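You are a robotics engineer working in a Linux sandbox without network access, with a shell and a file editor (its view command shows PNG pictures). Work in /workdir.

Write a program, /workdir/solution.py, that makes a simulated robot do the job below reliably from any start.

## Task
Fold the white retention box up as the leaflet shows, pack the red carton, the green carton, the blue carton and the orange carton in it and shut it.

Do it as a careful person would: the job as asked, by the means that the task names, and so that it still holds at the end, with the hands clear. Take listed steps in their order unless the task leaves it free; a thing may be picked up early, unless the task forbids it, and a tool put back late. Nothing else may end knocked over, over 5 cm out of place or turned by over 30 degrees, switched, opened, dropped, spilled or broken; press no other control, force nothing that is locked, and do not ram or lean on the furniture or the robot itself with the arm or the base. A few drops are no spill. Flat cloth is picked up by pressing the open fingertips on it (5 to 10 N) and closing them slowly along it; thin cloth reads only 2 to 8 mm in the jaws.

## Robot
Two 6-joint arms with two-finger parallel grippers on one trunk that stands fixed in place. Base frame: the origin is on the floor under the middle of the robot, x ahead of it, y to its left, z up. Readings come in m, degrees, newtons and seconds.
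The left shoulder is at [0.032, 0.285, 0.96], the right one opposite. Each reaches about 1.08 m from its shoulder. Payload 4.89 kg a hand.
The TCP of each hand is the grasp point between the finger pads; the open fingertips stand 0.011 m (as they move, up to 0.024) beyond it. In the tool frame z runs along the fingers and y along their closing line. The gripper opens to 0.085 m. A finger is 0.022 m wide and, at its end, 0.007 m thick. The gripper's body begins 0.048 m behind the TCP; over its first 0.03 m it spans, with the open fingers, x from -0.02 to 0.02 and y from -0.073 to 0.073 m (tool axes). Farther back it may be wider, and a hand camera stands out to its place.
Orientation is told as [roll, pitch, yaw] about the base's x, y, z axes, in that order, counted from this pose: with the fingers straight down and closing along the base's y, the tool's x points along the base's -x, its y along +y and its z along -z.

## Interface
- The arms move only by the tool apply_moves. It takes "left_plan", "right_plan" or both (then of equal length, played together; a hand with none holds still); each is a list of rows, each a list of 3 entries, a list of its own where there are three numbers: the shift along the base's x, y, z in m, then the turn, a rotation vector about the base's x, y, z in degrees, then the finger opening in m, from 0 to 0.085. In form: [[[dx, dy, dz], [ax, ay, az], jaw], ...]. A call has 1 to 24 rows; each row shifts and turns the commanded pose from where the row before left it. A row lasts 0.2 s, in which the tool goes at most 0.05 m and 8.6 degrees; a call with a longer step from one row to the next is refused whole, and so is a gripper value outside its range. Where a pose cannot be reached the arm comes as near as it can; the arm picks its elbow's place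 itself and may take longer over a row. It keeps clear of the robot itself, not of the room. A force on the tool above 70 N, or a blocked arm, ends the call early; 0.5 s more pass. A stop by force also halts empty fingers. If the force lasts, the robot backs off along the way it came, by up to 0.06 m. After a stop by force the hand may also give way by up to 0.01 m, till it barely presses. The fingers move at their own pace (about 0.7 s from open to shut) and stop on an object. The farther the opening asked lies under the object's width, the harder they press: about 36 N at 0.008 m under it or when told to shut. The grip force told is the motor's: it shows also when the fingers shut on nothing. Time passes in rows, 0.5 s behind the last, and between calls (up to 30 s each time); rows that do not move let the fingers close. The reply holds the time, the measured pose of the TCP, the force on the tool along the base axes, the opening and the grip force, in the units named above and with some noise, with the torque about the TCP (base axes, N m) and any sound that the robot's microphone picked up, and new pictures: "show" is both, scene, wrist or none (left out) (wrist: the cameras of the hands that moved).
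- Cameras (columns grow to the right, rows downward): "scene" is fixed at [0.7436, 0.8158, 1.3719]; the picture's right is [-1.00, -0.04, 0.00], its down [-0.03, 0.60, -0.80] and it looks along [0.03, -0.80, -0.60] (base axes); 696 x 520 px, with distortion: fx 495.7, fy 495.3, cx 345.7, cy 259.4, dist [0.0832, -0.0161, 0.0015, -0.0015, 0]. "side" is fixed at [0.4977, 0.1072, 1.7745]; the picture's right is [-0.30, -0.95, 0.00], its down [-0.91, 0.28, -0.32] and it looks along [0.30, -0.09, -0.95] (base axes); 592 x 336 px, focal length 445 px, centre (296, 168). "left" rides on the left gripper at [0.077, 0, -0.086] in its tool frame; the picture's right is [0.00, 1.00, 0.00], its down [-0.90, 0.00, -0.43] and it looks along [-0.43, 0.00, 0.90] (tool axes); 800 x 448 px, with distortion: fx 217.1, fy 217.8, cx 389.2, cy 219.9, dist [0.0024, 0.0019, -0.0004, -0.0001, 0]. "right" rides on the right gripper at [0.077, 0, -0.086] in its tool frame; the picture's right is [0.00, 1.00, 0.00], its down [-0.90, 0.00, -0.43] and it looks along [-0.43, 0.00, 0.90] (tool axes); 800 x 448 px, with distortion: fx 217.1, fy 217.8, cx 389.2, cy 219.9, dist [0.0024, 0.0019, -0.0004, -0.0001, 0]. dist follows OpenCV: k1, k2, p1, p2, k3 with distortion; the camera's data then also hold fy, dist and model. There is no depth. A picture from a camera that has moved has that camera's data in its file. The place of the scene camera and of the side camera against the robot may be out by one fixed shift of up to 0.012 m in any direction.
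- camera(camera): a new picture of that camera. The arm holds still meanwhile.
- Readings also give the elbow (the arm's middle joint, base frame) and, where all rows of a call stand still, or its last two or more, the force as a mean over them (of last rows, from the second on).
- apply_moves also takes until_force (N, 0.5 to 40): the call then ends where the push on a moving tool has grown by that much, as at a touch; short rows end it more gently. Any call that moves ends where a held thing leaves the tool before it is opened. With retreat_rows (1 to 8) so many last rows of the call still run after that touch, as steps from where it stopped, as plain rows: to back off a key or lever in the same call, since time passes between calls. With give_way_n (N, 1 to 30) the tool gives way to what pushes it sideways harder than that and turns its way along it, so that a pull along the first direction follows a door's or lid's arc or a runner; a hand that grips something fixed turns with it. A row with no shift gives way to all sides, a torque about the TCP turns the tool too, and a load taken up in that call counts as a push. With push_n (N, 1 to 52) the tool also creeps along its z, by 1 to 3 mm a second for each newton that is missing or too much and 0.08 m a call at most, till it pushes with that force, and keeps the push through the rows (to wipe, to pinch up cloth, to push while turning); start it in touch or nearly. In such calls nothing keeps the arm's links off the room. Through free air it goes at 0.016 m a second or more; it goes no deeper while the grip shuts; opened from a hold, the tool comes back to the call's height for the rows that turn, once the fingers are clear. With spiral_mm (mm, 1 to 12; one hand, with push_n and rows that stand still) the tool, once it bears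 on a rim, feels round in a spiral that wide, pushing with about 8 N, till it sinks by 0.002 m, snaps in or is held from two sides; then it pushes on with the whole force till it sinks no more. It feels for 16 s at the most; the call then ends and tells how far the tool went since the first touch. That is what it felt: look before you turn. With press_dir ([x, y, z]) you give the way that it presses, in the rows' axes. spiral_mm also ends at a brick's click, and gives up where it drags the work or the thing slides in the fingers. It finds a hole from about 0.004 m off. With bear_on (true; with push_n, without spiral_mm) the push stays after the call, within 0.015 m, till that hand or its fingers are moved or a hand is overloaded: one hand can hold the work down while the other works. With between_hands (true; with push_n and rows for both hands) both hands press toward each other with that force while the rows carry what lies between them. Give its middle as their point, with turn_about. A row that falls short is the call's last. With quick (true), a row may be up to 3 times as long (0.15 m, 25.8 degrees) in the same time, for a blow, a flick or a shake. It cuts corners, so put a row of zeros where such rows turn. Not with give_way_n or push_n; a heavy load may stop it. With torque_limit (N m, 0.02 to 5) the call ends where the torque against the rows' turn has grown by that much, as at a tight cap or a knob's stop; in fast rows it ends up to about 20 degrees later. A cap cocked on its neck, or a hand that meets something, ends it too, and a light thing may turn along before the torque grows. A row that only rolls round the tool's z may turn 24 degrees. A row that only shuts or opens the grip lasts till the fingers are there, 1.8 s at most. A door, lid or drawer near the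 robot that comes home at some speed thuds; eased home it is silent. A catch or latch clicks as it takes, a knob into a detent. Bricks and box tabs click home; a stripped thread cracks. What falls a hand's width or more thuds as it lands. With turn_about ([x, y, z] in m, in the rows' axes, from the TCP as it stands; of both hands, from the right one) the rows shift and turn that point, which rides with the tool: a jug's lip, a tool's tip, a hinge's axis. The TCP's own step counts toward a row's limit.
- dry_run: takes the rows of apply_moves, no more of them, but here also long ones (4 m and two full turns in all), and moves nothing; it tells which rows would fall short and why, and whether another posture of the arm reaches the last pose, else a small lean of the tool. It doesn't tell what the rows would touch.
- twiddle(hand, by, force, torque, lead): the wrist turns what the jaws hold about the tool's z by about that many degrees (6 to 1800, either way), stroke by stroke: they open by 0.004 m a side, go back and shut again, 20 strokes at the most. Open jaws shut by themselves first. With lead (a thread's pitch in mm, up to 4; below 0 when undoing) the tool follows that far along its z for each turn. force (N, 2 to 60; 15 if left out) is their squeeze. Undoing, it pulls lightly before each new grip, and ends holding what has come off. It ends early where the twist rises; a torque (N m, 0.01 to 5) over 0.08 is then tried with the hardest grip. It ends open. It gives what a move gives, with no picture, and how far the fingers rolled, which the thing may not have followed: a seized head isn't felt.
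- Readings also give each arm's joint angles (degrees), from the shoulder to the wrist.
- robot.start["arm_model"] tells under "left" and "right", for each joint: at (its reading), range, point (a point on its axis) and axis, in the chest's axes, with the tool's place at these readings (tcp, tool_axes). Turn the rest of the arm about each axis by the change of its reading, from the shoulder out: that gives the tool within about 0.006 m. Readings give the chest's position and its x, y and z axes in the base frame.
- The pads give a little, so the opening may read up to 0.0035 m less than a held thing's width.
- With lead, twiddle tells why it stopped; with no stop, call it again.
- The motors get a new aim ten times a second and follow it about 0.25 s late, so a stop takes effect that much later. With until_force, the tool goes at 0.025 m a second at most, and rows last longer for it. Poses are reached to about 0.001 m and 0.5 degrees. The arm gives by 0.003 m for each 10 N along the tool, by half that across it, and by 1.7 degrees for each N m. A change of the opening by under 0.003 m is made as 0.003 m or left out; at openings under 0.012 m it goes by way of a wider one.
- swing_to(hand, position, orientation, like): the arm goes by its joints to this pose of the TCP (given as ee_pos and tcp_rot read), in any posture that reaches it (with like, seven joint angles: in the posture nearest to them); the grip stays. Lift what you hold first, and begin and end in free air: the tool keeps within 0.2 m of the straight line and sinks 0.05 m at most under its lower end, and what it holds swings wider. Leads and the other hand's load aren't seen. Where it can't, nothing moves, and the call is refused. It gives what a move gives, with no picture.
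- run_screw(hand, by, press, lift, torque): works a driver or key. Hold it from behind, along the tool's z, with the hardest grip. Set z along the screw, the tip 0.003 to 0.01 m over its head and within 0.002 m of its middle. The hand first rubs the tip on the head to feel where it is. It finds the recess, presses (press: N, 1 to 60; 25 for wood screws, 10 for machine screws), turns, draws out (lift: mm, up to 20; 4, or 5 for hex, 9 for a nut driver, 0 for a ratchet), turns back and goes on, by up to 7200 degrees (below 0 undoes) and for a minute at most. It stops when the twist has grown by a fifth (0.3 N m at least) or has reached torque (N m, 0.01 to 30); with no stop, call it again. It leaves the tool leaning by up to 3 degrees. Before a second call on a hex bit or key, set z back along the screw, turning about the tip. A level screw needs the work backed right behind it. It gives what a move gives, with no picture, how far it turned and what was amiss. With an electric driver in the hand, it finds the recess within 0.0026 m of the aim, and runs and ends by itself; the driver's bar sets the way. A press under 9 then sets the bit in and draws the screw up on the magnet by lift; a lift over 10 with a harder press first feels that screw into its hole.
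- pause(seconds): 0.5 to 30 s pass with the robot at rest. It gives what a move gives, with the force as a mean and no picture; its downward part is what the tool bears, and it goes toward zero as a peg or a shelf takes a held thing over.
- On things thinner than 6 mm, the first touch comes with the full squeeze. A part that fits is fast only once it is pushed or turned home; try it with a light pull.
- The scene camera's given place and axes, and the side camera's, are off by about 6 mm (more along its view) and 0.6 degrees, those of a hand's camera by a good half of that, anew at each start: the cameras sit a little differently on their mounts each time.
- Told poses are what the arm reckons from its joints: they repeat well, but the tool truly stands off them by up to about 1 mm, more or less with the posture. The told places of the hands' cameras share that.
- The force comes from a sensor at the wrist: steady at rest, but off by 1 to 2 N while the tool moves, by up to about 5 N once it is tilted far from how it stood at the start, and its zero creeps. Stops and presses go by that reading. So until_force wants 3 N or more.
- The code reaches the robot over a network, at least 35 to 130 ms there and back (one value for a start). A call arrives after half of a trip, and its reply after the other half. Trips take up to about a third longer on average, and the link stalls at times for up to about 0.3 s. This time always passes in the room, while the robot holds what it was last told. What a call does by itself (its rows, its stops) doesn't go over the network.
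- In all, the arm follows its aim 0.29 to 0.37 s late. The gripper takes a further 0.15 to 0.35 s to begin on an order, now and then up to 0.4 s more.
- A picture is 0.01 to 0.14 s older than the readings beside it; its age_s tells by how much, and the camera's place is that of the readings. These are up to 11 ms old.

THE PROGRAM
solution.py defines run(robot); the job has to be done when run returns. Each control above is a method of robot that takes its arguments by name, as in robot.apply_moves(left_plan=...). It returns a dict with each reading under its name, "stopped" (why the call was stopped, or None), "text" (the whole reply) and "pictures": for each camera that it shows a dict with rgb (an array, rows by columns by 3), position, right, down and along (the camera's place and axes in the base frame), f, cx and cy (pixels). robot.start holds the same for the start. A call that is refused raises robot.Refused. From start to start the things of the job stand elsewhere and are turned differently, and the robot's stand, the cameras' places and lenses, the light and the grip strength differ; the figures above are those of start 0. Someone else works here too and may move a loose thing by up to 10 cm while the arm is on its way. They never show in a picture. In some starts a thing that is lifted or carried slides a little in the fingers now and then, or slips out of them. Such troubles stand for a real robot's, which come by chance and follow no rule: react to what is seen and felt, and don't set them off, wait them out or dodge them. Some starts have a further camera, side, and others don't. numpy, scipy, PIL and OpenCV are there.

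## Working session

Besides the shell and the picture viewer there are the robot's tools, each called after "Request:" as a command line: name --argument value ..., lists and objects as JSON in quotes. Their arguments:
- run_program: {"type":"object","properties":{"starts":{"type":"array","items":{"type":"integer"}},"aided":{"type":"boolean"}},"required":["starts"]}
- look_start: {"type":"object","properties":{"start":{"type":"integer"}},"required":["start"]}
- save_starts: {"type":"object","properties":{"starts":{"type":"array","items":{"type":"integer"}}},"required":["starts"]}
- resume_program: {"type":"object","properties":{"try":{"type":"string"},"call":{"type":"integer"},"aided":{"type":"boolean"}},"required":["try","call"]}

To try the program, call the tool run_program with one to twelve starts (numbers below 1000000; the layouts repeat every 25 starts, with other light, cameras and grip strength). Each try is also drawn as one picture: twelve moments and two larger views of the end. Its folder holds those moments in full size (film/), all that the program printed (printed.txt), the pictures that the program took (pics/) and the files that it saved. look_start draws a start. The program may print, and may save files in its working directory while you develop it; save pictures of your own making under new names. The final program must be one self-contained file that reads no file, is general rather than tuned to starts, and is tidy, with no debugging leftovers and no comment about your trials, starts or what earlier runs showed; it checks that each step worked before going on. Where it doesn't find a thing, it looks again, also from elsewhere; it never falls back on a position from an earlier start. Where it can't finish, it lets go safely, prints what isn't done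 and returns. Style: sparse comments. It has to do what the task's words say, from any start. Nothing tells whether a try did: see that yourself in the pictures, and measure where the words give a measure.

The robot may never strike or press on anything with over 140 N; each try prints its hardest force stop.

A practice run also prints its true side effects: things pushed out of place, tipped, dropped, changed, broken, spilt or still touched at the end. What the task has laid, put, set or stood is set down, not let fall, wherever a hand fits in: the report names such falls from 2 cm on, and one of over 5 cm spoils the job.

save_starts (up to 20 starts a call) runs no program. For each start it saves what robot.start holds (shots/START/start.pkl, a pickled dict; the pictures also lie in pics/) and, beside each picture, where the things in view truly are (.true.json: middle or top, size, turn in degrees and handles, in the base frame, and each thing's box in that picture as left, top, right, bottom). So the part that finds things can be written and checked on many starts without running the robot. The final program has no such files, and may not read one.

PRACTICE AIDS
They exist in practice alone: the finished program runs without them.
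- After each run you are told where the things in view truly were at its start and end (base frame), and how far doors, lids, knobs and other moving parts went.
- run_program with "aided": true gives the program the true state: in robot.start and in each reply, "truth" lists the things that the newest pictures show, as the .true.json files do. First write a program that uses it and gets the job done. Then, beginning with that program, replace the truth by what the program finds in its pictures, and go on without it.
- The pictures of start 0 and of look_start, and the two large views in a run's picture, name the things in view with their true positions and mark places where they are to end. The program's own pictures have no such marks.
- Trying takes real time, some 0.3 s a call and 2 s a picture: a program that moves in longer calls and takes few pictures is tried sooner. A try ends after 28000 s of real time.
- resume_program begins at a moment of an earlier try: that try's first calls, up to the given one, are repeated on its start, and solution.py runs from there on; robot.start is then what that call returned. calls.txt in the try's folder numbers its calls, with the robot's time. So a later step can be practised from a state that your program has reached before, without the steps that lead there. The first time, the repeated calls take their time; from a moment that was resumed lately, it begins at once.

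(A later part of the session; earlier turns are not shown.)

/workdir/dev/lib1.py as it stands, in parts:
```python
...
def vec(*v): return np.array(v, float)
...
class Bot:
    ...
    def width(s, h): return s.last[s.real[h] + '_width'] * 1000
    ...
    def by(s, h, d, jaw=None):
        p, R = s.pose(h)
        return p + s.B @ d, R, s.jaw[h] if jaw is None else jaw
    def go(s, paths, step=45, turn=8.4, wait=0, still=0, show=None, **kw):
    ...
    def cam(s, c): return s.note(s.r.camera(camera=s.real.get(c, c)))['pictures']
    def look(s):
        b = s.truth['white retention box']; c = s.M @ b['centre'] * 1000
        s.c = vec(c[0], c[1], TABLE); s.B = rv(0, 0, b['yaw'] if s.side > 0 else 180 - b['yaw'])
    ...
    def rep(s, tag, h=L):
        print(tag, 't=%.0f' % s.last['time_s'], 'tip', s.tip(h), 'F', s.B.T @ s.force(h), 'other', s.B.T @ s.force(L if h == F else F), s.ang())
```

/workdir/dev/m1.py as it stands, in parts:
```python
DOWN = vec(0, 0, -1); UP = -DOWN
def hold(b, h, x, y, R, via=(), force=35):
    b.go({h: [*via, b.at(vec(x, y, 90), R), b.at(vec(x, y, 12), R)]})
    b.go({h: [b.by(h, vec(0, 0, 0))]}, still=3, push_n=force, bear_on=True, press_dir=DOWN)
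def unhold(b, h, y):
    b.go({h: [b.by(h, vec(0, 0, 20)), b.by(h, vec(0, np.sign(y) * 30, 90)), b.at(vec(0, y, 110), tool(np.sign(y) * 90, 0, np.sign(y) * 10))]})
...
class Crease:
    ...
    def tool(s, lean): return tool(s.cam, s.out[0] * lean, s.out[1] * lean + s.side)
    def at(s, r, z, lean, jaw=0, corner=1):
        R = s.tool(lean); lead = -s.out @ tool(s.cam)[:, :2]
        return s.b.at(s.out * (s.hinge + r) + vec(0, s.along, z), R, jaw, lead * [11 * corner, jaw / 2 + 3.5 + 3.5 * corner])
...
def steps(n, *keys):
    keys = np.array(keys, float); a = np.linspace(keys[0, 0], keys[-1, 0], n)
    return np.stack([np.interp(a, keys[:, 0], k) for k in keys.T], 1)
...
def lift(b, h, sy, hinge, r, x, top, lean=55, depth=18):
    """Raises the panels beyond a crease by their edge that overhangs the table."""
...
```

```bash
/workdir/last 300 | sed 's/RLW=1//; s/.BE=8.//g; s/other \[[^]]*\]//'
```

```text
/workdir/runs/025_start19
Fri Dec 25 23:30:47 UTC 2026
wall up t=212 tip [-29.8 -83.5  93.6] F [ 1.3 -0.4 -0.7]   RS=84  RFE=89 LFE=89 FW=86 LS=84 WT=4 IW=3 box [637. -20. 741.] 0.0 0
half t=214 tip [-29.  -63.8  70.3] F [ 1.5 -1.9  7.8]   RS=84  RFE=96 LFE=96 FW=91 LS=84 WT=32 IW=12 box [637. -20. 741.] 0.0 0
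top over t=217 tip [-29.1 -57.9  58.2] F [ -0.5 -10.4  19. ]   RS=85  RFE=99 LFE=99 FW=91 LS=85 WT=66 IW=19 box [637. -20. 741.] 0.0 0
down t=221 tip [-31.2 -36.3  23.8] F [0.  1.3 3.8]   RS=90  RFE=90 LFE=90 FW=88 LS=90 WT=96 IW=44 box [637. -20. 741.] 0.0 0
sweep rest t=226 tip [ -30.  -100.6   87.5] F [ 0.7  0.8 -0.3]   RS=90  RFE=87 LFE=87 FW=52 LS=90 WT=53 IW=22 box [637. -20. 741.] 0.0 0
open t=229 tip [-30.9 -83.1  60.3] F [0.7 0.4 0.1]   RS=90  RFE=87 LFE=87 FW=52 LS=90 WT=53 IW=22 box [637. -20. 741.] 0.0 0
wall t=231 tip [-30.1 -43.4  64.7] F [ 1.9 -2.2 -1.1]   RS=90  RFE=89 LFE=89 FW=87 LS=90 WT=52 IW=22 box [637. -20. 741.] 0.0 0
tuck 62.3 t=232 tip [-29.2 -52.5  53.9] F [ 1.1 -0.3  0.5]   RS=90  RFE=90 LFE=90 FW=88 LS=90 WT=55 IW=22 box [637. -20. 741.] 0.0 0
tuck 60.0 t=234 tip [-30.1 -52.   46.2] F [ 0.2 -0.5  1.4]   RS=90  RFE=90 LFE=90 FW=88 LS=90 WT=64 IW=25 box [637. -20. 741.] 0.0 0
tuck 57.1 t=235 tip [-30.1 -51.6  39.5] F [ 0.6 -0.3  0.6]   RS=90  RFE=90 LFE=90 FW=88 LS=90 WT=72 IW=28 box [637. -20. 741.] 0.0 0
tuck 51.3 t=237 tip [-30.  -54.7  32.7] F [-0.1  0.1  1.7]   RS=90  RFE=89 LFE=89 FW=87 LS=90 WT=81 IW=32 box [637. -20. 741.] 0.0 0
tuck 44.1 t=239 tip [-29.8 -57.   27.9] F [-0.8 -1.   3.2]   RS=90  RFE=89 LFE=89 FW=87 LS=90 WT=88 IW=36 box [637. -20. 741.] 0.0 0
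tuck 35.1 t=240 tip [-29.9 -60.5  24.9] F [ 0.2 -1.7  4.2]   RS=90  RFE=90 LFE=90 FW=88 LS=90 WT=94 IW=42 box [637. -20. 741.] 0.0 0
tuck 27.3 t=242 tip [-29.9 -64.5  21.8] F [-0.8 -2.1  6.3]   RS=90  RFE=90 LFE=90 FW=89 LS=90 WT=97 IW=52 box [637. -20. 741.] 0.0 0
tuck 21.2 t=244 tip [-29.8 -67.4  19.9] F [ 0.9 -0.5  5.1]   RS=90  RFE=90 LFE=90 FW=89 LS=90 WT=97 IW=63 box [637. -20. 741.] 0.0 0
tuck 21.2 t=245 tip [-29.5 -68.3  20.1] F [ 3.  14.6  2.3]   RS=90  RFE=90 LFE=90 FW=89 LS=90 WT=96 IW=64 box [638. -20. 741.] 0.0 0
pinch 21.2 t=246 tip [-29.4 -68.7  20.3] F [ 2.5 12.7  3.6]   RS=90  RFE=90 LFE=90 FW=89 LS=90 WT=96 IW=65 box [638. -21. 741.] 0.0 0
open t=248 tip [-29.4 -68.3  20.9] F [-1.2  1.7  1.2]   RS=90  RFE=90 LFE=90 FW=89 LS=90 WT=93 IW=59 box [638. -21. 741.] 0.0 0
clear t=249 tip [-31.1 -74.2  88.7] F [-0.2  0.2  0. ]   RS=90  RFE=87 LFE=87 FW=52 LS=90 WT=56 IW=35 box [638. -21. 741.] 0.0 0
```

```bash
cd /workdir/dev; grep -n "" ../runs/025_start19/calls.txt | sed -n '92,99p' | tr '\n' ';'; cat > r7.py <<'E'
def run(robot):
    try: job(robot)
    except Halt: pass
def job(robot):
    b = Bot(robot); b.look(); x = -30
    def outer(y, z, lean, jaw): return b.at(vec(x, y, z), tool(180, 0, -lean), jaw, (0, -jaw / 2))
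    b.rep('start %.1f' % b.width(F), F)
    b.go({F: [outer(-78, 17, 0, 21)]}, still=1); b.rep('a %.1f' % b.width(F), F)
    b.go({F: [(*outer(-78, z, 0, w)[:2], j) for z, w, j in steps(8, (17.5, 20, 12), (23, 10, 0))]}, still=1, show='wrist'); b.rep('b %.1f' % b.width(F), F)
    b.go({F: [(*outer(-78, 17, 0, 10)[:2], 0)]}, step=2, still=1, show='wrist'); b.rep('c %.1f' % b.width(F), F)
    b.go({F: [b.by(F, vec(0, 0, 0), 30)]}, still=2); b.rep('open', F)
    b.go({F: [b.by(F, vec(0, 0, 70))]}, show='wrist'); b.rep('clear', F); b.cam(L)
E
cat lib1.py m1.py r7.py > ../solution.py
```

```text
92:92 240.4 s apply_moves;93:93 241.6 s apply_moves;94:94 243.5 s apply_moves;95:95 244.7 s apply_moves;96:96 246.1 s apply_moves;97:97 248.3 s apply_moves;98:98 249.4 s apply_moves;99:99 249.6 s camera;
```

Request:
resume_program --try "025_start19" --call 93 --aided true

```text
start 19: the program ran to its end; ended at 252 s after 6 calls; force stops 0; side effects: ret box is still touched; picture: runs/026_start19/film.png
truly, at the start (base frame, m): white retention box middle [0.749, -0.095, 0.741], turned -2.0 degrees; red carton middle [0.802, 0.389, 0.75], turned -116.0 degrees; white retention box inside top [0.749, -0.093, 0.743], turned -2.0 degrees; green carton middle [0.833, 0.281, 0.75], turned 128.0 degrees; blue carton middle [0.67, -0.389, 0.75], turned -167.0 degrees; orange carton middle [0.922, -0.333, 0.75], turned 96.0 degrees; white retention box left front ear middle [0.628, -0.194, 0.741], turned to -0.0 degrees (shut 90.0, open 0.0); white retention box left lid wing middle [0.648, 0.113, 0.741], turned to 0.0 degrees (shut 90.0, open 0.0); white retention box left back ear middle [0.634, 0.011, 0.741], turned to 0.0 degrees (shut 90.0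, open 0.0); white retention box inner wall middle [0.744, -0.257, 0.741], turned to -0.0 degrees (shut 90.0, open 0.0); white retention box wall top middle [0.745, -0.228, 0.741], turned to -0.0 degrees (shut 90.0, open 0.0); white retention box front wall middle [0.746, -0.198, 0.741], turned to -0.0 degrees (shut 90.0, open 0.0); white retention box left side middle [0.631, -0.091, 0.741], turned to -0.0 degrees (shut 90.0, open 0.0); white retention box lid middle [0.755, 0.106, 0.741], turned to 0.0 degrees (shut 90.0, open 0.0); white retention box lid flap middle [0.758, 0.2, 0.741], turned to 0.0 degrees (shut 90.0, open 0.0); white retention box back wall middle [0.752, 0.008, 0.741], turned to -0.0 degrees (shut 90.0, open 0.0)
truly, at the end (base frame, m): white retention box middle [0.637, -0.02, 0.741], turned 0.0 degrees; red carton middle [0.802, 0.389, 0.75], turned -116.0 degrees; white retention box inside top [0.637, -0.018, 0.743], turned 0.0 degrees; green carton middle [0.833, 0.281, 0.75], turned 128.0 degrees; blue carton middle [0.67, -0.389, 0.75], turned -167.0 degrees; orange carton middle [0.922, -0.333, 0.75], turned 96.0 degrees; white retention box right back ear middle [0.7, 0.057, 0.768], turned to 83.5 degrees (shut 90.0, open 0.0); white retention box wall top middle [0.637, -0.093, 0.795], turned to 77.7 degrees (shut 90.0, open 0.0); white retention box right side middle [0.729, -0.02, 0.768], turned to 89.9 degrees (shut 90.0, open 0.0); white retention box back wall middle [0.637, 0.083, 0.741], turned to 0.2 degrees (shut 90.0, open 0.0); white retention box inner wall middle [0.637, -0.09, 0.77], turned to 101.3 degrees (shut 90.0, open 0.0); white retention box left front ear middle [0.575, -0.093, 0.768], turned to 89.6 degrees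 (shut 90.0, open 0.0); white retention box front wall middle [0.637, -0.097, 0.768], turned to 89.6 degrees (shut 90.0, open 0.0); white retention box left back ear middle [0.575, 0.056, 0.768], turned to 84.2 degrees (shut 90.0, open 0.0); white retention box left side middle [0.546, -0.02, 0.768], turned to 89.9 degrees (shut 90.0, open 0.0); white retention box lid middle [0.637, 0.181, 0.742], turned to -0.2 degrees (shut 90.0, open 0.0)
truly, parts that move: white retention box left front ear turns from 90 (shut) to 0 (open) degrees: -0 at the start, -0 to 99.1 on the way, 89.6 at the end; white retention box left lid wing turns from 90 (shut) to 0 (open) degrees: 0 at the start, 0 to 0 on the way, 0 at the end; white retention box left back ear turns from 90 (shut) to 0 (open) degrees: 0 at the start, 0 to 84.2 on the way, 84.2 at the end; white retention box inner wall turns from 90 (shut) to 0 (open) degrees: -0 at the start, -0 to 109.5 on the way, 101.3 at the end; white retention box wall top turns from 90 (shut) to 0 (open) degrees: -0 at the start, -0 to 97.1 on the way, 77.7 at the end; white retention box front wall turns from 90 (shut) to 0 (open) degrees: -0 at the start, -0 to 91.1 on the way, 89.6 at the end; white retention box left side turns from 90 (shut) to 0 (open) degrees: -0 at the start, -0 to 90 on the way, 89.9 at the end; white retention box lid turns from 90 (shut) to 0 (open) degrees: 0 at the start, -0.2 to 0 on the way, -0.2 at the end
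```

```bash
/workdir/last 300 | sed 's/RLW=1//; s/.BE=8.//g; s/other \[[^]]*\]//'
```

```text
/workdir/runs/026_start19
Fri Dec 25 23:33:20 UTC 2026
start 27.3 t=242 tip [-30.1 -64.5  21.8] F [-0.8 -2.1  6.3]  WT=97 IW=52 FW=89 LFE=90  RS=90 LS=90 RFE=90  box [637. -20. 741.] 0.0 0
a 22.9 t=244 tip [-29.5 -66.9  17. ] F [-0.6 -0.6  6.7]  WT=97 IW=63 FW=89 LFE=90  RS=90 LS=90 RFE=90  box [637. -20. 741.] 0.0 0
b 9.3 t=247 tip [-29.7 -73.1  18.8] F [ 4.2  0.7 -3.6]  WT=71 IW=110 FW=90 LFE=90  RS=90 LS=90 RFE=90  box [637. -20. 741.] 0.0 0
c 9.3 t=248 tip [-29.8 -73.1  18.8] F [ 4.9 -0.9  2.2]  WT=71 IW=109 FW=90 LFE=90  RS=90 LS=90 RFE=90  box [637. -20. 741.] 0.0 0
open t=251 tip [-29.7 -73.6  19.6] F [0.  0.1 0.3]  WT=77 IW=102 FW=90 LFE=90  RS=90 LS=90 RFE=90  box [637. -20. 741.] 0.0 0
clear t=252 tip [-31.9 -72.8  89.2] F [ 0.4 -0.2 -0.1]  WT=78 IW=101 FW=90 LFE=90  RS=90 LS=90 RFE=90  box [637. -20. 741.] 0.0 0
```

```bash
cd /workdir/dev; cat >> m1.py <<'E'
def seat(b, h=F):
    R = tool(180, 0, 0)
    b.go({h: [b.at(vec(-10, -73, 85), R)]}, still=3); b.go({h: [b.at(vec(-10, -73, 62), R)]})
    b.go({h: [b.by(h, vec(0, 0, 0))]}, still=4, push_n=40, press_dir=DOWN); b.rep('seated', h)
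    b.go({h: [b.by(h, vec(0, 0, 40))]}); b.rep('off', h)
def back(b):
    unhold(b, L, 150); b.look(); hold(b, F, 10, -10, tool(-90, 0, -18)); b.look()
    b.go({L: [b.at(vec(-150, 200, 110), tool(180, -30, 10))]})
    lift(b, L, 1, 76.5, 215, -78, 92)
E
cat > r7.py <<'E'
def run(robot):
    try: job(robot)
    except Halt: pass
def job(robot):
    b = Bot(robot); b.look(); seat(b); b.cam(F); back(b); b.cam(L); b.cam('scene')
E
cat lib1.py m1.py r7.py > ../solution.py; tail -2 ../runs/026_start19/calls.txt; grep -n "def lift" -A12 m1.py | head -14
```

```text
98 252.3 s apply_moves
99 252.4 s camera
68:def lift(b, h, sy, hinge, r, x, top, lean=55, depth=18):
69-    """Raises the panels beyond a crease by their edge that overhangs the table."""
70-    R = tool(180, -lean)
71-    def W(a, out=0):
72-        q = vec(x - out, sy * (hinge + r * cos(a) + 1.5 * sin(a)), 1.5 + r * sin(a) - 1.5 * cos(a))
73-        return b.at(q + R[:, 2] * depth, R, 0, (-11, -7 * sy))
74-    b.go({h: [shifted(b, W(0, 50), UP * 60), W(-2, 50), W(-2)]})
75-    b.go({h: [W(a) for a in np.linspace(0, top, 14)]}, still=2); b.rep('lifted', h); dwell(b, 2)
76-    b.go({h: [W(a) for a in np.linspace(top, top * 0.4, 5)[1:]] + [W(top * 0.4, 50)]}); b.rep('lift rest', h)
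77-def touch(b, p, n, R):
78-    """The pose in which the shut fingertips touch, at p, a face with the normal n."""
79-    return b.at(p + n * (np.abs(n @ R[:, :2]) @ [11, 7]), R)
80-def front(b):
```

```bash
cd /workdir; ls; ls dev; cat dev/lib1.py
```

```text
dev
last
mont
pics
runs
shots
solution.py
start0
tmp
bodyfit.py
camlib.py
e1.py
e2.py
e3.py
e4.py
e5.py
e6.py
fitgeo.py
fl.py
kin.py
lib0.py
lib1.py
log.txt
m1.py
r1.py
r2.py
r3.py
r4.py
r5.py
r6.py
r7.py
rep.py
t1.py
t2.py
import numpy as np, cv2, json, pickle
from scipy.spatial.transform import Rotation as Rot
np.set_printoptions(precision=1, suppress=True, linewidth=200)
_log = []
def print(*a):
    _log.append(' '.join(str(x) for x in a)); open('log.txt', 'w').write('\n'.join(_log) + '\n')
R0 = np.diag([-1., 1., -1.]); TABLE = 740.
L, F = 'left', 'right'
def sin(a): return np.sin(np.radians(a))
def cos(a): return np.cos(np.radians(a))
def rv(*v): return Rot.from_rotvec(np.radians(v)).as_matrix()
def vec(*v): return np.array(v, float)
def ext(w): return 11 + 57.2 * (np.sqrt(1 - ((w / 2 - 5) / 57.2) ** 2) - 0.755)
def tool(cam=180, lx=0, ly=0): return rv(-ly, lx, 0) @ rv(0, 0, cam - 180) @ R0
class Halt(Exception): pass
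class Bot:
    def __init__(s, robot, side=1):
        s.r = robot; s.M = np.diag([1., side, 1.]); s.side = side; s.real = {L: L, F: F} if side > 0 else {L: F, F: L}
        s.truth = {}; s.note(robot.start); s.jaw = {h: min(85, s.width(h)) for h in (L, F)}; s.B = np.eye(3); s.c = vec(0, 0, TABLE)
    def note(s, o):
        if 'left_ee_pos' in o: s.last = o
        t = o.get('truth')
        if t:
            if isinstance(t, dict): t = t.get('things', t)
            for x in t: s.truth[x['name']] = x
        odd = [k + ': ' + str(o[k]) for k in o if not (k in ('stopped', 'text', 'time_s', 'chest position', 'chest axes', 'pictures', 'truth', 'arm_model', 'taken') or k.split('_')[0] in (L, F) or 'allow' in k or k.startswith('stop'))]
        if odd: print('  note', str(odd)[:230])
        return o
    def pose(s, h):
        h = s.real[h]
        return s.M @ s.last[h + '_ee_pos'] * 1000, s.M @ Rot.from_euler('xyz', s.last[h + '_tcp_rot'], degrees=True).as_matrix() @ R0 @ s.M
    def force(s, h): return s.M @ s.last[s.real[h] + '_contact_force']
    def width(s, h): return s.last[s.real[h] + '_width'] * 1000
    def at(s, p, R, jaw=0, off=(0, 0)):
        R = s.B @ R
        return s.c + s.B @ p - R @ [off[0], off[1], ext(jaw)], R, jaw
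    def tip(s, h, off=(0, 0)):
        p, R = s.pose(h)
        return s.B.T @ (p + R @ [off[0], off[1], ext(s.width(h))] - s.c)
    def by(s, h, d, jaw=None):
        p, R = s.pose(h)
        return p + s.B @ d, R, s.jaw[h] if jaw is None else jaw
    def go(s, paths, step=45, turn=8.4, wait=0, still=0, show=None, **kw):
        cur = {h: s.pose(h) for h in paths}; poses = [{h: (*cur[h], paths[h][0][2]) for h in paths}] * wait
        for i in range(max(map(len, paths.values()))):
            d = {}; k = 1
            for h, path in paths.items():
                p, R, j = path[min(i, len(path) - 1)]
                d[h] = (*cur[h], p - cur[h][0], np.degrees(Rot.from_matrix(R @ cur[h][1].T).as_rotvec()), j); cur[h] = (p, R)
                k = max(k, int(np.ceil(max(np.linalg.norm(d[h][2]) / step, np.linalg.norm(d[h][3]) / turn) - 1e-6)))
            poses += [{h: (p + dp * t, rv(*w * t) @ R, j) for h, (p, R, dp, w, j) in d.items()} for t in np.arange(1, k + 1) / k]
        poses += poses[-1:] * still
        if 'press_dir' in kw: kw['press_dir'] = (s.M @ s.B @ kw['press_dir']).tolist()
        while poses:
            cur = {h: s.pose(h) for h in paths}; rows = {h: [] for h in paths}; n = 0
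            while n < len(poses) and len(rows[h]) < 24:
                d = {h: (p - cur[h][0], np.degrees(Rot.from_matrix(R @ cur[h][1].T).as_rotvec()), j) for h, (p, R, j) in poses[n].items()}
                k = max(1, *[max(np.linalg.norm(dp) / 49, np.linalg.norm(w) / 8.55) for dp, w, j in d.values()])
                for h, (dp, w, j) in d.items():
                    rows[h].append([(s.M @ dp / k / 1000).round(7).tolist(), (s.side * s.M @ w / k).round(4).tolist(), j / 1000]); s.jaw[h] = j
                    cur[h] = (cur[h][0] + dp / k, rv(*w / k) @ cur[h][1])
                n += k == 1
            args = {s.real[h] + '_plan': rows[h] for h in paths}
            if show and n == len(poses): args['show'] = show
            o = s.note(s.r.apply_moves(**args, **kw)); why = str(o['stopped'])
            if 'left the tool' in why: n = int(why.split('row')[1].split()[0]) - 1; print('  (left the tool)')
            elif 'as much' in why: return False
            elif o['stopped'] or any('reach' in k for k in o):
                s.rep('STOP ' + why[:90], h); raise Halt
            poses = poses[n:]
        return True
    def cam(s, c): return s.note(s.r.camera(camera=s.real.get(c, c)))['pictures']
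    def look(s):
        b = s.truth['white retention box']; c = s.M @ b['centre'] * 1000
        s.c = vec(c[0], c[1], TABLE); s.B = rv(0, 0, b['yaw'] if s.side > 0 else 180 - b['yaw'])
    def ang(s):
        sh = lambda n: ''.join(w[0] for w in n[20:].split()).upper()
        t = s.truth.get('white retention box')
        return ' '.join('%s=%.0f' % (sh(n), t['now']) for n, t in s.truth.items() if 'now' in t and abs(t['now']) > 0.5) + (' box %s %s %s' % (np.array(t['centre']) * 1000, t['yaw'], t['tilt']) if t else '')
    def rep(s, tag, h=L):
        print(tag, 't=%.0f' % s.last['time_s'], 'tip', s.tip(h), 'F', s.B.T @ s.force(h), 'other', s.B.T @ s.force(L if h == F else F), s.ang())
```

```bash
cd /workdir; cat dev/m1.py; echo ------; cat dev/r7.py; echo -----; cat last; cat mont
```

```text
DOWN = vec(0, 0, -1); UP = -DOWN
def hold(b, h, x, y, R, via=(), force=35):
    b.go({h: [*via, b.at(vec(x, y, 90), R), b.at(vec(x, y, 12), R)]})
    b.go({h: [b.by(h, vec(0, 0, 0))]}, still=3, push_n=force, bear_on=True, press_dir=DOWN)
def unhold(b, h, y):
    b.go({h: [b.by(h, vec(0, 0, 20)), b.by(h, vec(0, np.sign(y) * 30, 90)), b.at(vec(0, y, 110), tool(np.sign(y) * 90, 0, np.sign(y) * 10))]})
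def drag(b, c, yaw, force=8):
    G = {F: (vec(0, -100, 0), tool(180, -8, -8)), L: (vec(0, 160, 0), tool(180, -8, 8))}
    b.go({h: [b.at(p + [0, 0, 60], R), b.at(p + [0, 0, 9], R)] for h, (p, R) in G.items()})
    b.go({h: [b.by(h, vec(0, 0, 0))] for h in G}, still=2, push_n=force, press_dir=DOWN); b.rep('press')
    G = {h: (b.tip(h), b.B.T @ b.pose(h)[1]) for h in G}; b.c = vec(*c, TABLE); b.B = rv(0, 0, yaw)
    b.go({h: [b.at(p, R)] for h, (p, R) in G.items()}, step=10, turn=3, wait=2, still=2, push_n=force, press_dir=DOWN); b.rep('drag')
    b.go({h: [b.by(h, vec(0, 0, 60))] for h in G})
class Crease:
    """The upright plane across a crease of the base: r outward from the crease, z up."""
    def __init__(s, b, out, hinge, length, cam, along=0):
        s.b = b; s.out = vec(*out, 0); s.hinge = hinge; s.length = length; s.cam = cam; s.along = along; s.side = 0
    def tool(s, lean): return tool(s.cam, s.out[0] * lean, s.out[1] * lean + s.side)
    def at(s, r, z, lean, jaw=0, corner=1):
        R = s.tool(lean); lead = -s.out @ tool(s.cam)[:, :2]
        return s.b.at(s.out * (s.hinge + r) + vec(0, s.along, z), R, jaw, lead * [11 * corner, jaw / 2 + 3.5 + 3.5 * corner])
    def on(s, a, lean, depth, jaw=0):
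        t = max(a, 90 - lean)
        return s.at(s.length * cos(a) + 1.5 * sin(a) - depth * cos(t), 1.5 + s.length * sin(a) - 1.5 * cos(a) - depth * sin(t), lean, jaw)
    def prise(s, h, force, top):
        b = s.b
        b.go({h: [s.at(s.length + 8, 80, 2), s.at(s.length + 8, 5, 2)]})
        b.go({h: [s.at(s.length + 8, -5, 2)]}, until_force=3); b.rep('table', h)
        b.go({h: [b.by(h, s.out * -5)]}, still=2, push_n=force, press_dir=-s.out); b.rep('edge', h)
        path = [b.by(h, s.out * (s.length * (cos(a) - 1) - 0.1 * a) + UP * s.length * sin(a)) for a in top * np.linspace(0, 1, 21)[1:] ** 1.5]
        b.go({h: path}, wait=3, still=1, push_n=force, press_dir=-s.out); b.rep('prised', h)
def steps(n, *keys):
    keys = np.array(keys, float); a = np.linspace(keys[0, 0], keys[-1, 0], n)
    return np.stack([np.interp(a, keys[:, 0], k) for k in keys.T], 1)
def shifted(b, w, d): return w[0] + b.B @ d, w[1], w[2]
def dwell(b, t): b.note(b.r.pause(seconds=t))
def overbend(b, h, c, first, top):
    c.side = -8; c.along = -25
    path = [c.on(*k) for k in steps(22, *first, (110, 12, 12), (140, 5, 12), (top, 5, 12))]
    b.go({h: [shifted(b, path[0], c.out * 10), *path]}, still=2); b.rep('side', h)
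    dwell(b, 3)
    b.go({h: [c.on(130, 8, 12), c.on(110, 10, 12), c.on(80, 10, 12), c.at(40, 90, 5)]}); b.rep('side rest', h)
def tilt(b):
    """Holds the far side down and tips the blank about its crease, so that it stands off the table."""
    hold(b, L, 112, 10, tool(90, 0, 10), force=25)
    R = tool(180, -40, -8)
    def W(a, out=0): return b.at(vec(91.4 - 235.8 * cos(a) - out, -25, 235.8 * sin(a)) + R[:, 2] * 20, R, 0, (-11, 0))
    b.go({F: [b.at(vec(-120, -130, 110), tool(180, 0, -10)), shifted(b, W(0, 27), UP * 70), W(-1, 27), W(-1)]})
    b.go({F: [W(a) for a in np.linspace(0, 42, 8)]}, still=2); b.rep('tilted', F); dwell(b, 1.5)
    b.go({F: [W(a) for a in np.linspace(42, 16, 4)[1:]]})
    b.go({L: [b.by(L, UP * 40)]}); b.go({F: [W(8), W(-1)]}); b.rep('down', F)
def near_side(b):
    c = Crease(b, (-1, 0), 91.4, 53, 180, -25); c.side = -8
    overbend(b, F, c, [(-8, 40, 14), (60, 25, 12)], 157)
def far_side(b):
    c = Crease(b, (1, 0), 91.4, 53, 180, -25); c.side = -8
    b.go({F: [b.at(vec(-100, -130, 110), tool(180, 0, -10)), b.at(vec(130, -130, 110), tool(180, 0, -8)), c.at(70, 80, 8)]})
    overbend(b, F, c, [(20, 8, 15), (55, 8, 12)], 157)
    b.go({F: [b.at(vec(120, -130, 110), tool(180, 0, -10))]})
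def ear(b, h, sx, sy, top=146):
    def W(a, jaw, z=33, lead=0):
        d = vec(-sx * sin(a), sy * cos(a), 0)
        return b.at(vec(sx * 91.4, sy * 73.2, z) + 39 * d, tool(90 * sy + sx * sy * (a + lead) + 180 * (sx < 0)), jaw)
    b.go({h: [W(-34, 45, 90), W(-34, 45), W(-34, 6)]}, still=2); b.rep('fork %.1f' % b.width(h), h)
    b.go({h: [W(a, 6, lead=6) for a in np.linspace(-34, top, 23)[1:]]}, still=2); b.rep('ear', h); dwell(b, 3)
    b.go({h: [W(a, 6, lead=k) for a, k in steps(9, (top, 6), (88, 0))[1:]] + [W(88, 25)]}, still=2)
    b.go({h: [W(88, 25, 90)]}); b.rep('ear rest', h)
def lift(b, h, sy, hinge, r, x, top, lean=55, depth=18):
    """Raises the panels beyond a crease by their edge that overhangs the table."""
    R = tool(180, -lean)
    def W(a, out=0):
        q = vec(x - out, sy * (hinge + r * cos(a) + 1.5 * sin(a)), 1.5 + r * sin(a) - 1.5 * cos(a))
        return b.at(q + R[:, 2] * depth, R, 0, (-11, -7 * sy))
    b.go({h: [shifted(b, W(0, 50), UP * 60), W(-2, 50), W(-2)]})
    b.go({h: [W(a) for a in np.linspace(0, top, 14)]}, still=2); b.rep('lifted', h); dwell(b, 2)
    b.go({h: [W(a) for a in np.linspace(top, top * 0.4, 5)[1:]] + [W(top * 0.4, 50)]}); b.rep('lift rest', h)
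def touch(b, p, n, R):
    """The pose in which the shut fingertips touch, at p, a face with the normal n."""
    return b.at(p + n * (np.abs(n @ R[:, :2]) @ [11, 7]), R)
def front(b):
    lift(b, F, -1, 76.5, 88, -86, 88); b.look(); sweep(b); tuck(b)
def inner(x, wall, top, fold, r):
    """A point on the outer face of the inner wall, r from its crease, and that face's normal."""
    a = np.cumsum([wall, top, fold]); n = vec(0, -sin(a[2]), -cos(a[2]))
    return vec(x, -76.5 - cos(a) @ [53.1, 6.8, r], 1.5 + sin(a) @ [53.1, 6.8, r]) + 1.5 * n, n
def sweep(b, x=-30):
    def W(wall, top, fold, r, lean, gap=0):
        p, n = inner(x, wall, top, fold, r)
        return touch(b, p + n * gap, n, tool(180, 0, -lean))
    def along(n, *keys): return [W(*k) for k in np.concatenate([np.linspace(p, q, n + 1)[1:] for p, q in zip(keys, keys[1:])])]
    b.go({F: [b.at(vec(-90, -215, 70), tool(180, -25, -35)), W(40, 0, 0, 39, 56, 12), W(44, 0, 0, 39, 56)]})
    b.go({F: along(6, (44, 0, 0, 39, 56), (90, 0, 0, 32, 42))}, still=1); b.rep('wall up', F)
    b.go({F: along(8, (90, 0, 0, 32, 42), (90, 50, 8, 11, 26))}, still=1); b.rep('half', F)
    b.go({F: along(6, (90, 50, 8, 11, 26), (90, 97, 12, 13, 5))}, still=1, show='wrist'); b.rep('top over', F); dwell(b, 1.5)
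    b.go({F: along(4, (90, 97, 12, 13, 5), (90, 97, 14, 26, 5), (90, 97, 42, 38, 5))}, still=1, show='wrist'); b.rep('down', F); dwell(b, 1.5)
    b.go({F: along(7, (90, 97, 42, 38, 5), (53, 56, 20, 34, 30)) + [W(53, 56, 20, 34, 30, 15)]}, show='wrist'); b.rep('sweep rest', F)
def tuck(b, x=-30):
    def outer(y, z, lean, jaw): return b.at(vec(x, y, z), tool(180, 0, -lean), jaw, (0, -jaw / 2))
    b.go({F: [b.at(vec(x, -115, 125), tool(180, 0, -35), 85)]}, still=3)
    b.go({F: [outer(-140, 70, 35, 85), outer(-118, 36, 35, 85)]}, show='wrist'); b.rep('open', F)
    b.go({F: [outer(-78, 40, 35, 85)]}, step=8, still=1, show='wrist'); b.rep('wall', F)
    for a, r, lean in steps(9, (-20, 46, 35), (0, 44, 27), (30, 41, 15), (60, 38, 5), (90, 38, 0)):
        y, z = -69.7 + r * cos(a) + 1.5 * sin(a), 54.6 - r * sin(a) + 1.5 * cos(a); jaw = (y + 78) / cos(lean)
        b.go({F: [outer(-78, max(z - jaw * sin(lean), 20), lean, jaw)]}, step=10, still=1, show='wrist'); b.rep('tuck %.1f' % b.width(F), F)
    b.go({F: [b.by(F, vec(0, 0, 0), 0)]}, still=2, show='wrist'); b.rep('pinch %.1f' % b.width(F), F)
    b.go({F: [b.by(F, vec(0, 0, 0), 30)]}, still=2); b.rep('open', F)
    b.go({F: [b.by(F, vec(0, 0, 70))]}, show='wrist'); b.rep('clear', F)
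def place(b, c):
    for i in range(3):
        b.look(); d = vec(*c) - b.c[:2]; yaw = np.degrees(np.arctan2(b.B[1, 0], b.B[0, 0]))
        if np.abs(d).max() < 8 and abs(yaw) < 3: break
        drag(b, c + 0.15 * d, -0.15 * yaw)
def sides(b):
    tilt(b); b.cam(L); b.look()
    hold(b, L, 0, 30, tool(90, 0, 30)); b.rep('hold'); b.look()
    near_side(b); b.look(); far_side(b); b.look()
def ears(b):
    ear(b, F, -1, -1); ear(b, F, 1, -1); unhold(b, L, 150)
    b.look(); hold(b, F, -20, -15, tool(-90, -8, -27)); b.look()
    ear(b, L, 1, 1); ear(b, L, -1, 1); unhold(b, F, -170)
def seat(b, h=F):
    R = tool(180, 0, 0)
    b.go({h: [b.at(vec(-10, -73, 85), R)]}, still=3); b.go({h: [b.at(vec(-10, -73, 62), R)]})
    b.go({h: [b.by(h, vec(0, 0, 0))]}, still=4, push_n=40, press_dir=DOWN); b.rep('seated', h)
    b.go({h: [b.by(h, vec(0, 0, 40))]}); b.rep('off', h)
def back(b):
    unhold(b, L, 150); b.look(); hold(b, F, 10, -10, tool(-90, 0, -18)); b.look()
    b.go({L: [b.at(vec(-150, 200, 110), tool(180, -30, 10))]})
    lift(b, L, 1, 76.5, 215, -78, 92)
------
def run(robot):
    try: job(robot)
    except Halt: pass
def job(robot):
    b = Bot(robot); b.look(); seat(b); b.cam(F); back(b); b.cam(L); b.cam('scene')
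-----
#!/bin/bash
d=$(ls -dt /workdir/runs/* | head -1); echo $d; date; cut -c1-${1:-230} $d/log.txt
#!/usr/bin/env python
import sys, glob, cv2, numpy as np, os
d = max(glob.glob('/workdir/runs/*'), key=os.path.getmtime)
pat = sys.argv[1]; crop = eval(sys.argv[2]) if len(sys.argv) > 2 else None; cols = int(sys.argv[3]) if len(sys.argv) > 3 else 4; sc = float(sys.argv[4]) if len(sys.argv) > 4 else 1
fs = sorted(glob.glob(pat if pat.startswith('/') else d + '/pics/' + pat + '.png'))
if len(sys.argv) > 5: fs = eval('fs' + sys.argv[5])
ims = []
for f in fs:
    im = cv2.imread(f)
    if crop: im = im[crop[1]:crop[3], crop[0]:crop[2]]
    im = cv2.resize(im, None, fx=sc, fy=sc, interpolation=cv2.INTER_AREA if sc < 1 else cv2.INTER_CUBIC)
    im = (255 * (im / 255.) ** 0.7).astype(np.uint8); cv2.putText(im, os.path.basename(f)[:-4], (3, 14), 0, .45, (0, 255, 255)); ims.append(im)
H = max(i.shape[0] for i in ims); W = max(i.shape[1] for i in ims)
ims = [cv2.copyMakeBorder(i, 0, H - i.shape[0], 0, W - i.shape[1], 0) for i in ims]
while len(ims) % cols: ims.append(ims[0] * 0)
cv2.imwrite('/workdir/tmp/a.png', np.vstack([np.hstack(ims[i:i + cols]) for i in range(0, len(ims), cols)]))
```

Request:
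resume_program --try "026_start19" --call 99 --aided true

```text
start 19: the program ran to its end; ended at 282 s after 15 calls; force stops 0; side effects: ret box is still touched; picture: runs/027_start19/film.png
truly, at the start (base frame, m): white retention box middle [0.749, -0.095, 0.741], turned -2.0 degrees; red carton middle [0.802, 0.389, 0.75], turned -116.0 degrees; white retention box inside top [0.749, -0.093, 0.743], turned -2.0 degrees; green carton middle [0.833, 0.281, 0.75], turned 128.0 degrees; blue carton middle [0.67, -0.389, 0.75], turned -167.0 degrees; orange carton middle [0.922, -0.333, 0.75], turned 96.0 degrees; white retention box left front ear middle [0.628, -0.194, 0.741], turned to -0.0 degrees (shut 90.0, open 0.0); white retention box left lid wing middle [0.648, 0.113, 0.741], turned to 0.0 degrees (shut 90.0, open 0.0); white retention box left back ear middle [0.634, 0.011, 0.741], turned to 0.0 degrees (shut 90.0, open 0.0); white retention box inner wall middle [0.744, -0.257, 0.741], turned to -0.0 degrees (shut 90.0, open 0.0); white retention box wall top middle [0.745, -0.228, 0.741], turned to -0.0 degrees (shut 90.0, open 0.0); white retention box front wall middle [0.746, -0.198, 0.741], turned to -0.0 degrees (shut 90.0, open 0.0); white retention box left side middle [0.631, -0.091, 0.741], turned to -0.0 degrees (shut 90.0, open 0.0); white retention box lid middle [0.755, 0.106, 0.741], turned to 0.0 degrees (shut 90.0, open 0.0); white retention box lid flap middle [0.758, 0.2, 0.741], turned to 0.0 degrees (shut 90.0, open 0.0); white retention box back wall middle [0.752, 0.008, 0.741], turned to -0.0 degrees (shut 90.0, open 0.0)
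truly, at the end (base frame, m): white retention box middle [0.639, -0.019, 0.741], turned 0.0 degrees; red carton middle [0.802, 0.389, 0.75], turned -116.0 degrees; white retention box inside top [0.639, -0.018, 0.743], turned 0.0 degrees; green carton middle [0.833, 0.281, 0.75], turned 128.0 degrees; blue carton middle [0.67, -0.389, 0.75], turned -167.0 degrees; orange carton middle [0.922, -0.333, 0.75], turned 96.0 degrees; white retention box inner wall middle [0.639, -0.089, 0.768], turned to 85.7 degrees (shut 90.0, open 0.0); white retention box front wall middle [0.639, -0.096, 0.768], turned to 89.5 degrees (shut 90.0, open 0.0); white retention box wall top middle [0.639, -0.093, 0.794], turned to 93.5 degrees (shut 90.0, open 0.0); white retention box right side middle [0.73, -0.019, 0.768], turned to 89.6 degrees (shut 90.0, open 0.0); white retention box left lid wing middle [0.532, 0.16, 0.818], turned to 0.1 degrees (shut 90.0, open 0.0); white retention box left side middle [0.547, -0.019, 0.768], turned to 89.6 degrees (shut 90.0, open 0.0); white retention box right back ear middle [0.701, 0.056, 0.768], turned to 85.5 degrees (shut 90.0, open 0.0); white retention box back wall middle [0.639, 0.079, 0.757], turned to 36.7 degrees (shut 90.0, open 0.0); white retention box left back ear middle [0.576, 0.056, 0.768], turned to 85.5 degrees (shut 90.0, open 0.0); white retention box lid flap middle [0.639, 0.232, 0.872], turned to 0.3 degrees (shut 90.0, open 0.0)
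truly, parts that move: white retention box left front ear turns from 90 (shut) to 0 (open) degrees: -0 at the start, -0 to 90 on the way, 89.6 at the end; white retention box left lid wing turns from 90 (shut) to 0 (open) degrees: 0 at the start, 0 to 0.1 on the way, 0.1 at the end; white retention box left back ear turns from 90 (shut) to 0 (open) degrees: 0 at the start, 0 to 85.5 on the way, 85.5 at the end; white retention box inner wall turns from 90 (shut) to 0 (open) degrees: -0 at the start, -0 to 109.5 on the way, 85.7 at the end; white retention box wall top turns from 90 (shut) to 0 (open) degrees: -0 at the start, -0 to 97.1 on the way, 93.5 at the end; white retention box front wall turns from 90 (shut) to 0 (open) degrees: -0 at the start, -0 to 90.5 on the way, 89.5 at the end; white retention box left side turns from 90 (shut) to 0 (open) degrees: -0 at the start, -0 to 90 on the way, 89.6 at the end; white retention box lid turns from 90 (shut) to 0 (open) degrees: 0 at the start, -0.2 to 0 on the way, -0.1 at the end
```

```bash
cd /workdir; ./last 400; tail -20 runs/027_start19/calls.txt | cut -c1-200
```

```text
/workdir/runs/027_start19
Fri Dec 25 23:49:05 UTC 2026
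  note ['heard: click, click']
seated t=257 tip [-10.4 -71.4  54.3] F [-8.2 -1.  36.1] other [-3.3  0.2 34.4] RBE=83 WT=94 RS=90 IW=86 LFE=90 FW=90 LBE=84 LS=90 box [637. -20. 741.] 0.0 0
off t=258 tip [-10.6 -73.2  77.3] F [0.2 0.  0.2] other [-5.2  0.7 35.7] RBE=83 WT=94 RS=90 IW=86 LFE=90 FW=90 LBE=84 LS=90 box [638. -20. 741.] 0.0 0
lifted t=276 tip [-66.3  77.5 197. ] F [0.5 1.8 0.9] other [-7.4 -1.2 34.7] RBE=89 WT=94 RS=90 BW=87 IW=86 LFE=90 FW=90 LBE=84 LS=90 box [638. -19. 741.] 0.0 0
lift rest t=282 tip [-119.6  256.1  110.3] F [2.1 0.5 1.3] other [-5.2 -3.2 34.4] RBE=86 WT=94 RS=90 BW=37 IW=86 LFE=90 FW=90 LBE=86 LS=90 box [639. -19. 741.] 0.0 0
95 247.1 s apply_moves
96 248.3 s apply_moves
97 251.0 s apply_moves
98 252.3 s apply_moves
99 252.4 s camera
100 254.1 s apply_moves
101 255.1 s apply_moves
102 256.8 s apply_moves
103 258.0 s apply_moves
104 258.1 s camera
105 260.1 s apply_moves
106 264.4 s apply_moves
107 266.0 s apply_moves
108 269.9 s apply_moves
109 272.3 s apply_moves
110 276.3 s apply_moves
111 278.9 s pause
112 281.7 s apply_moves
113 281.8 s camera
114 281.9 s camera
```

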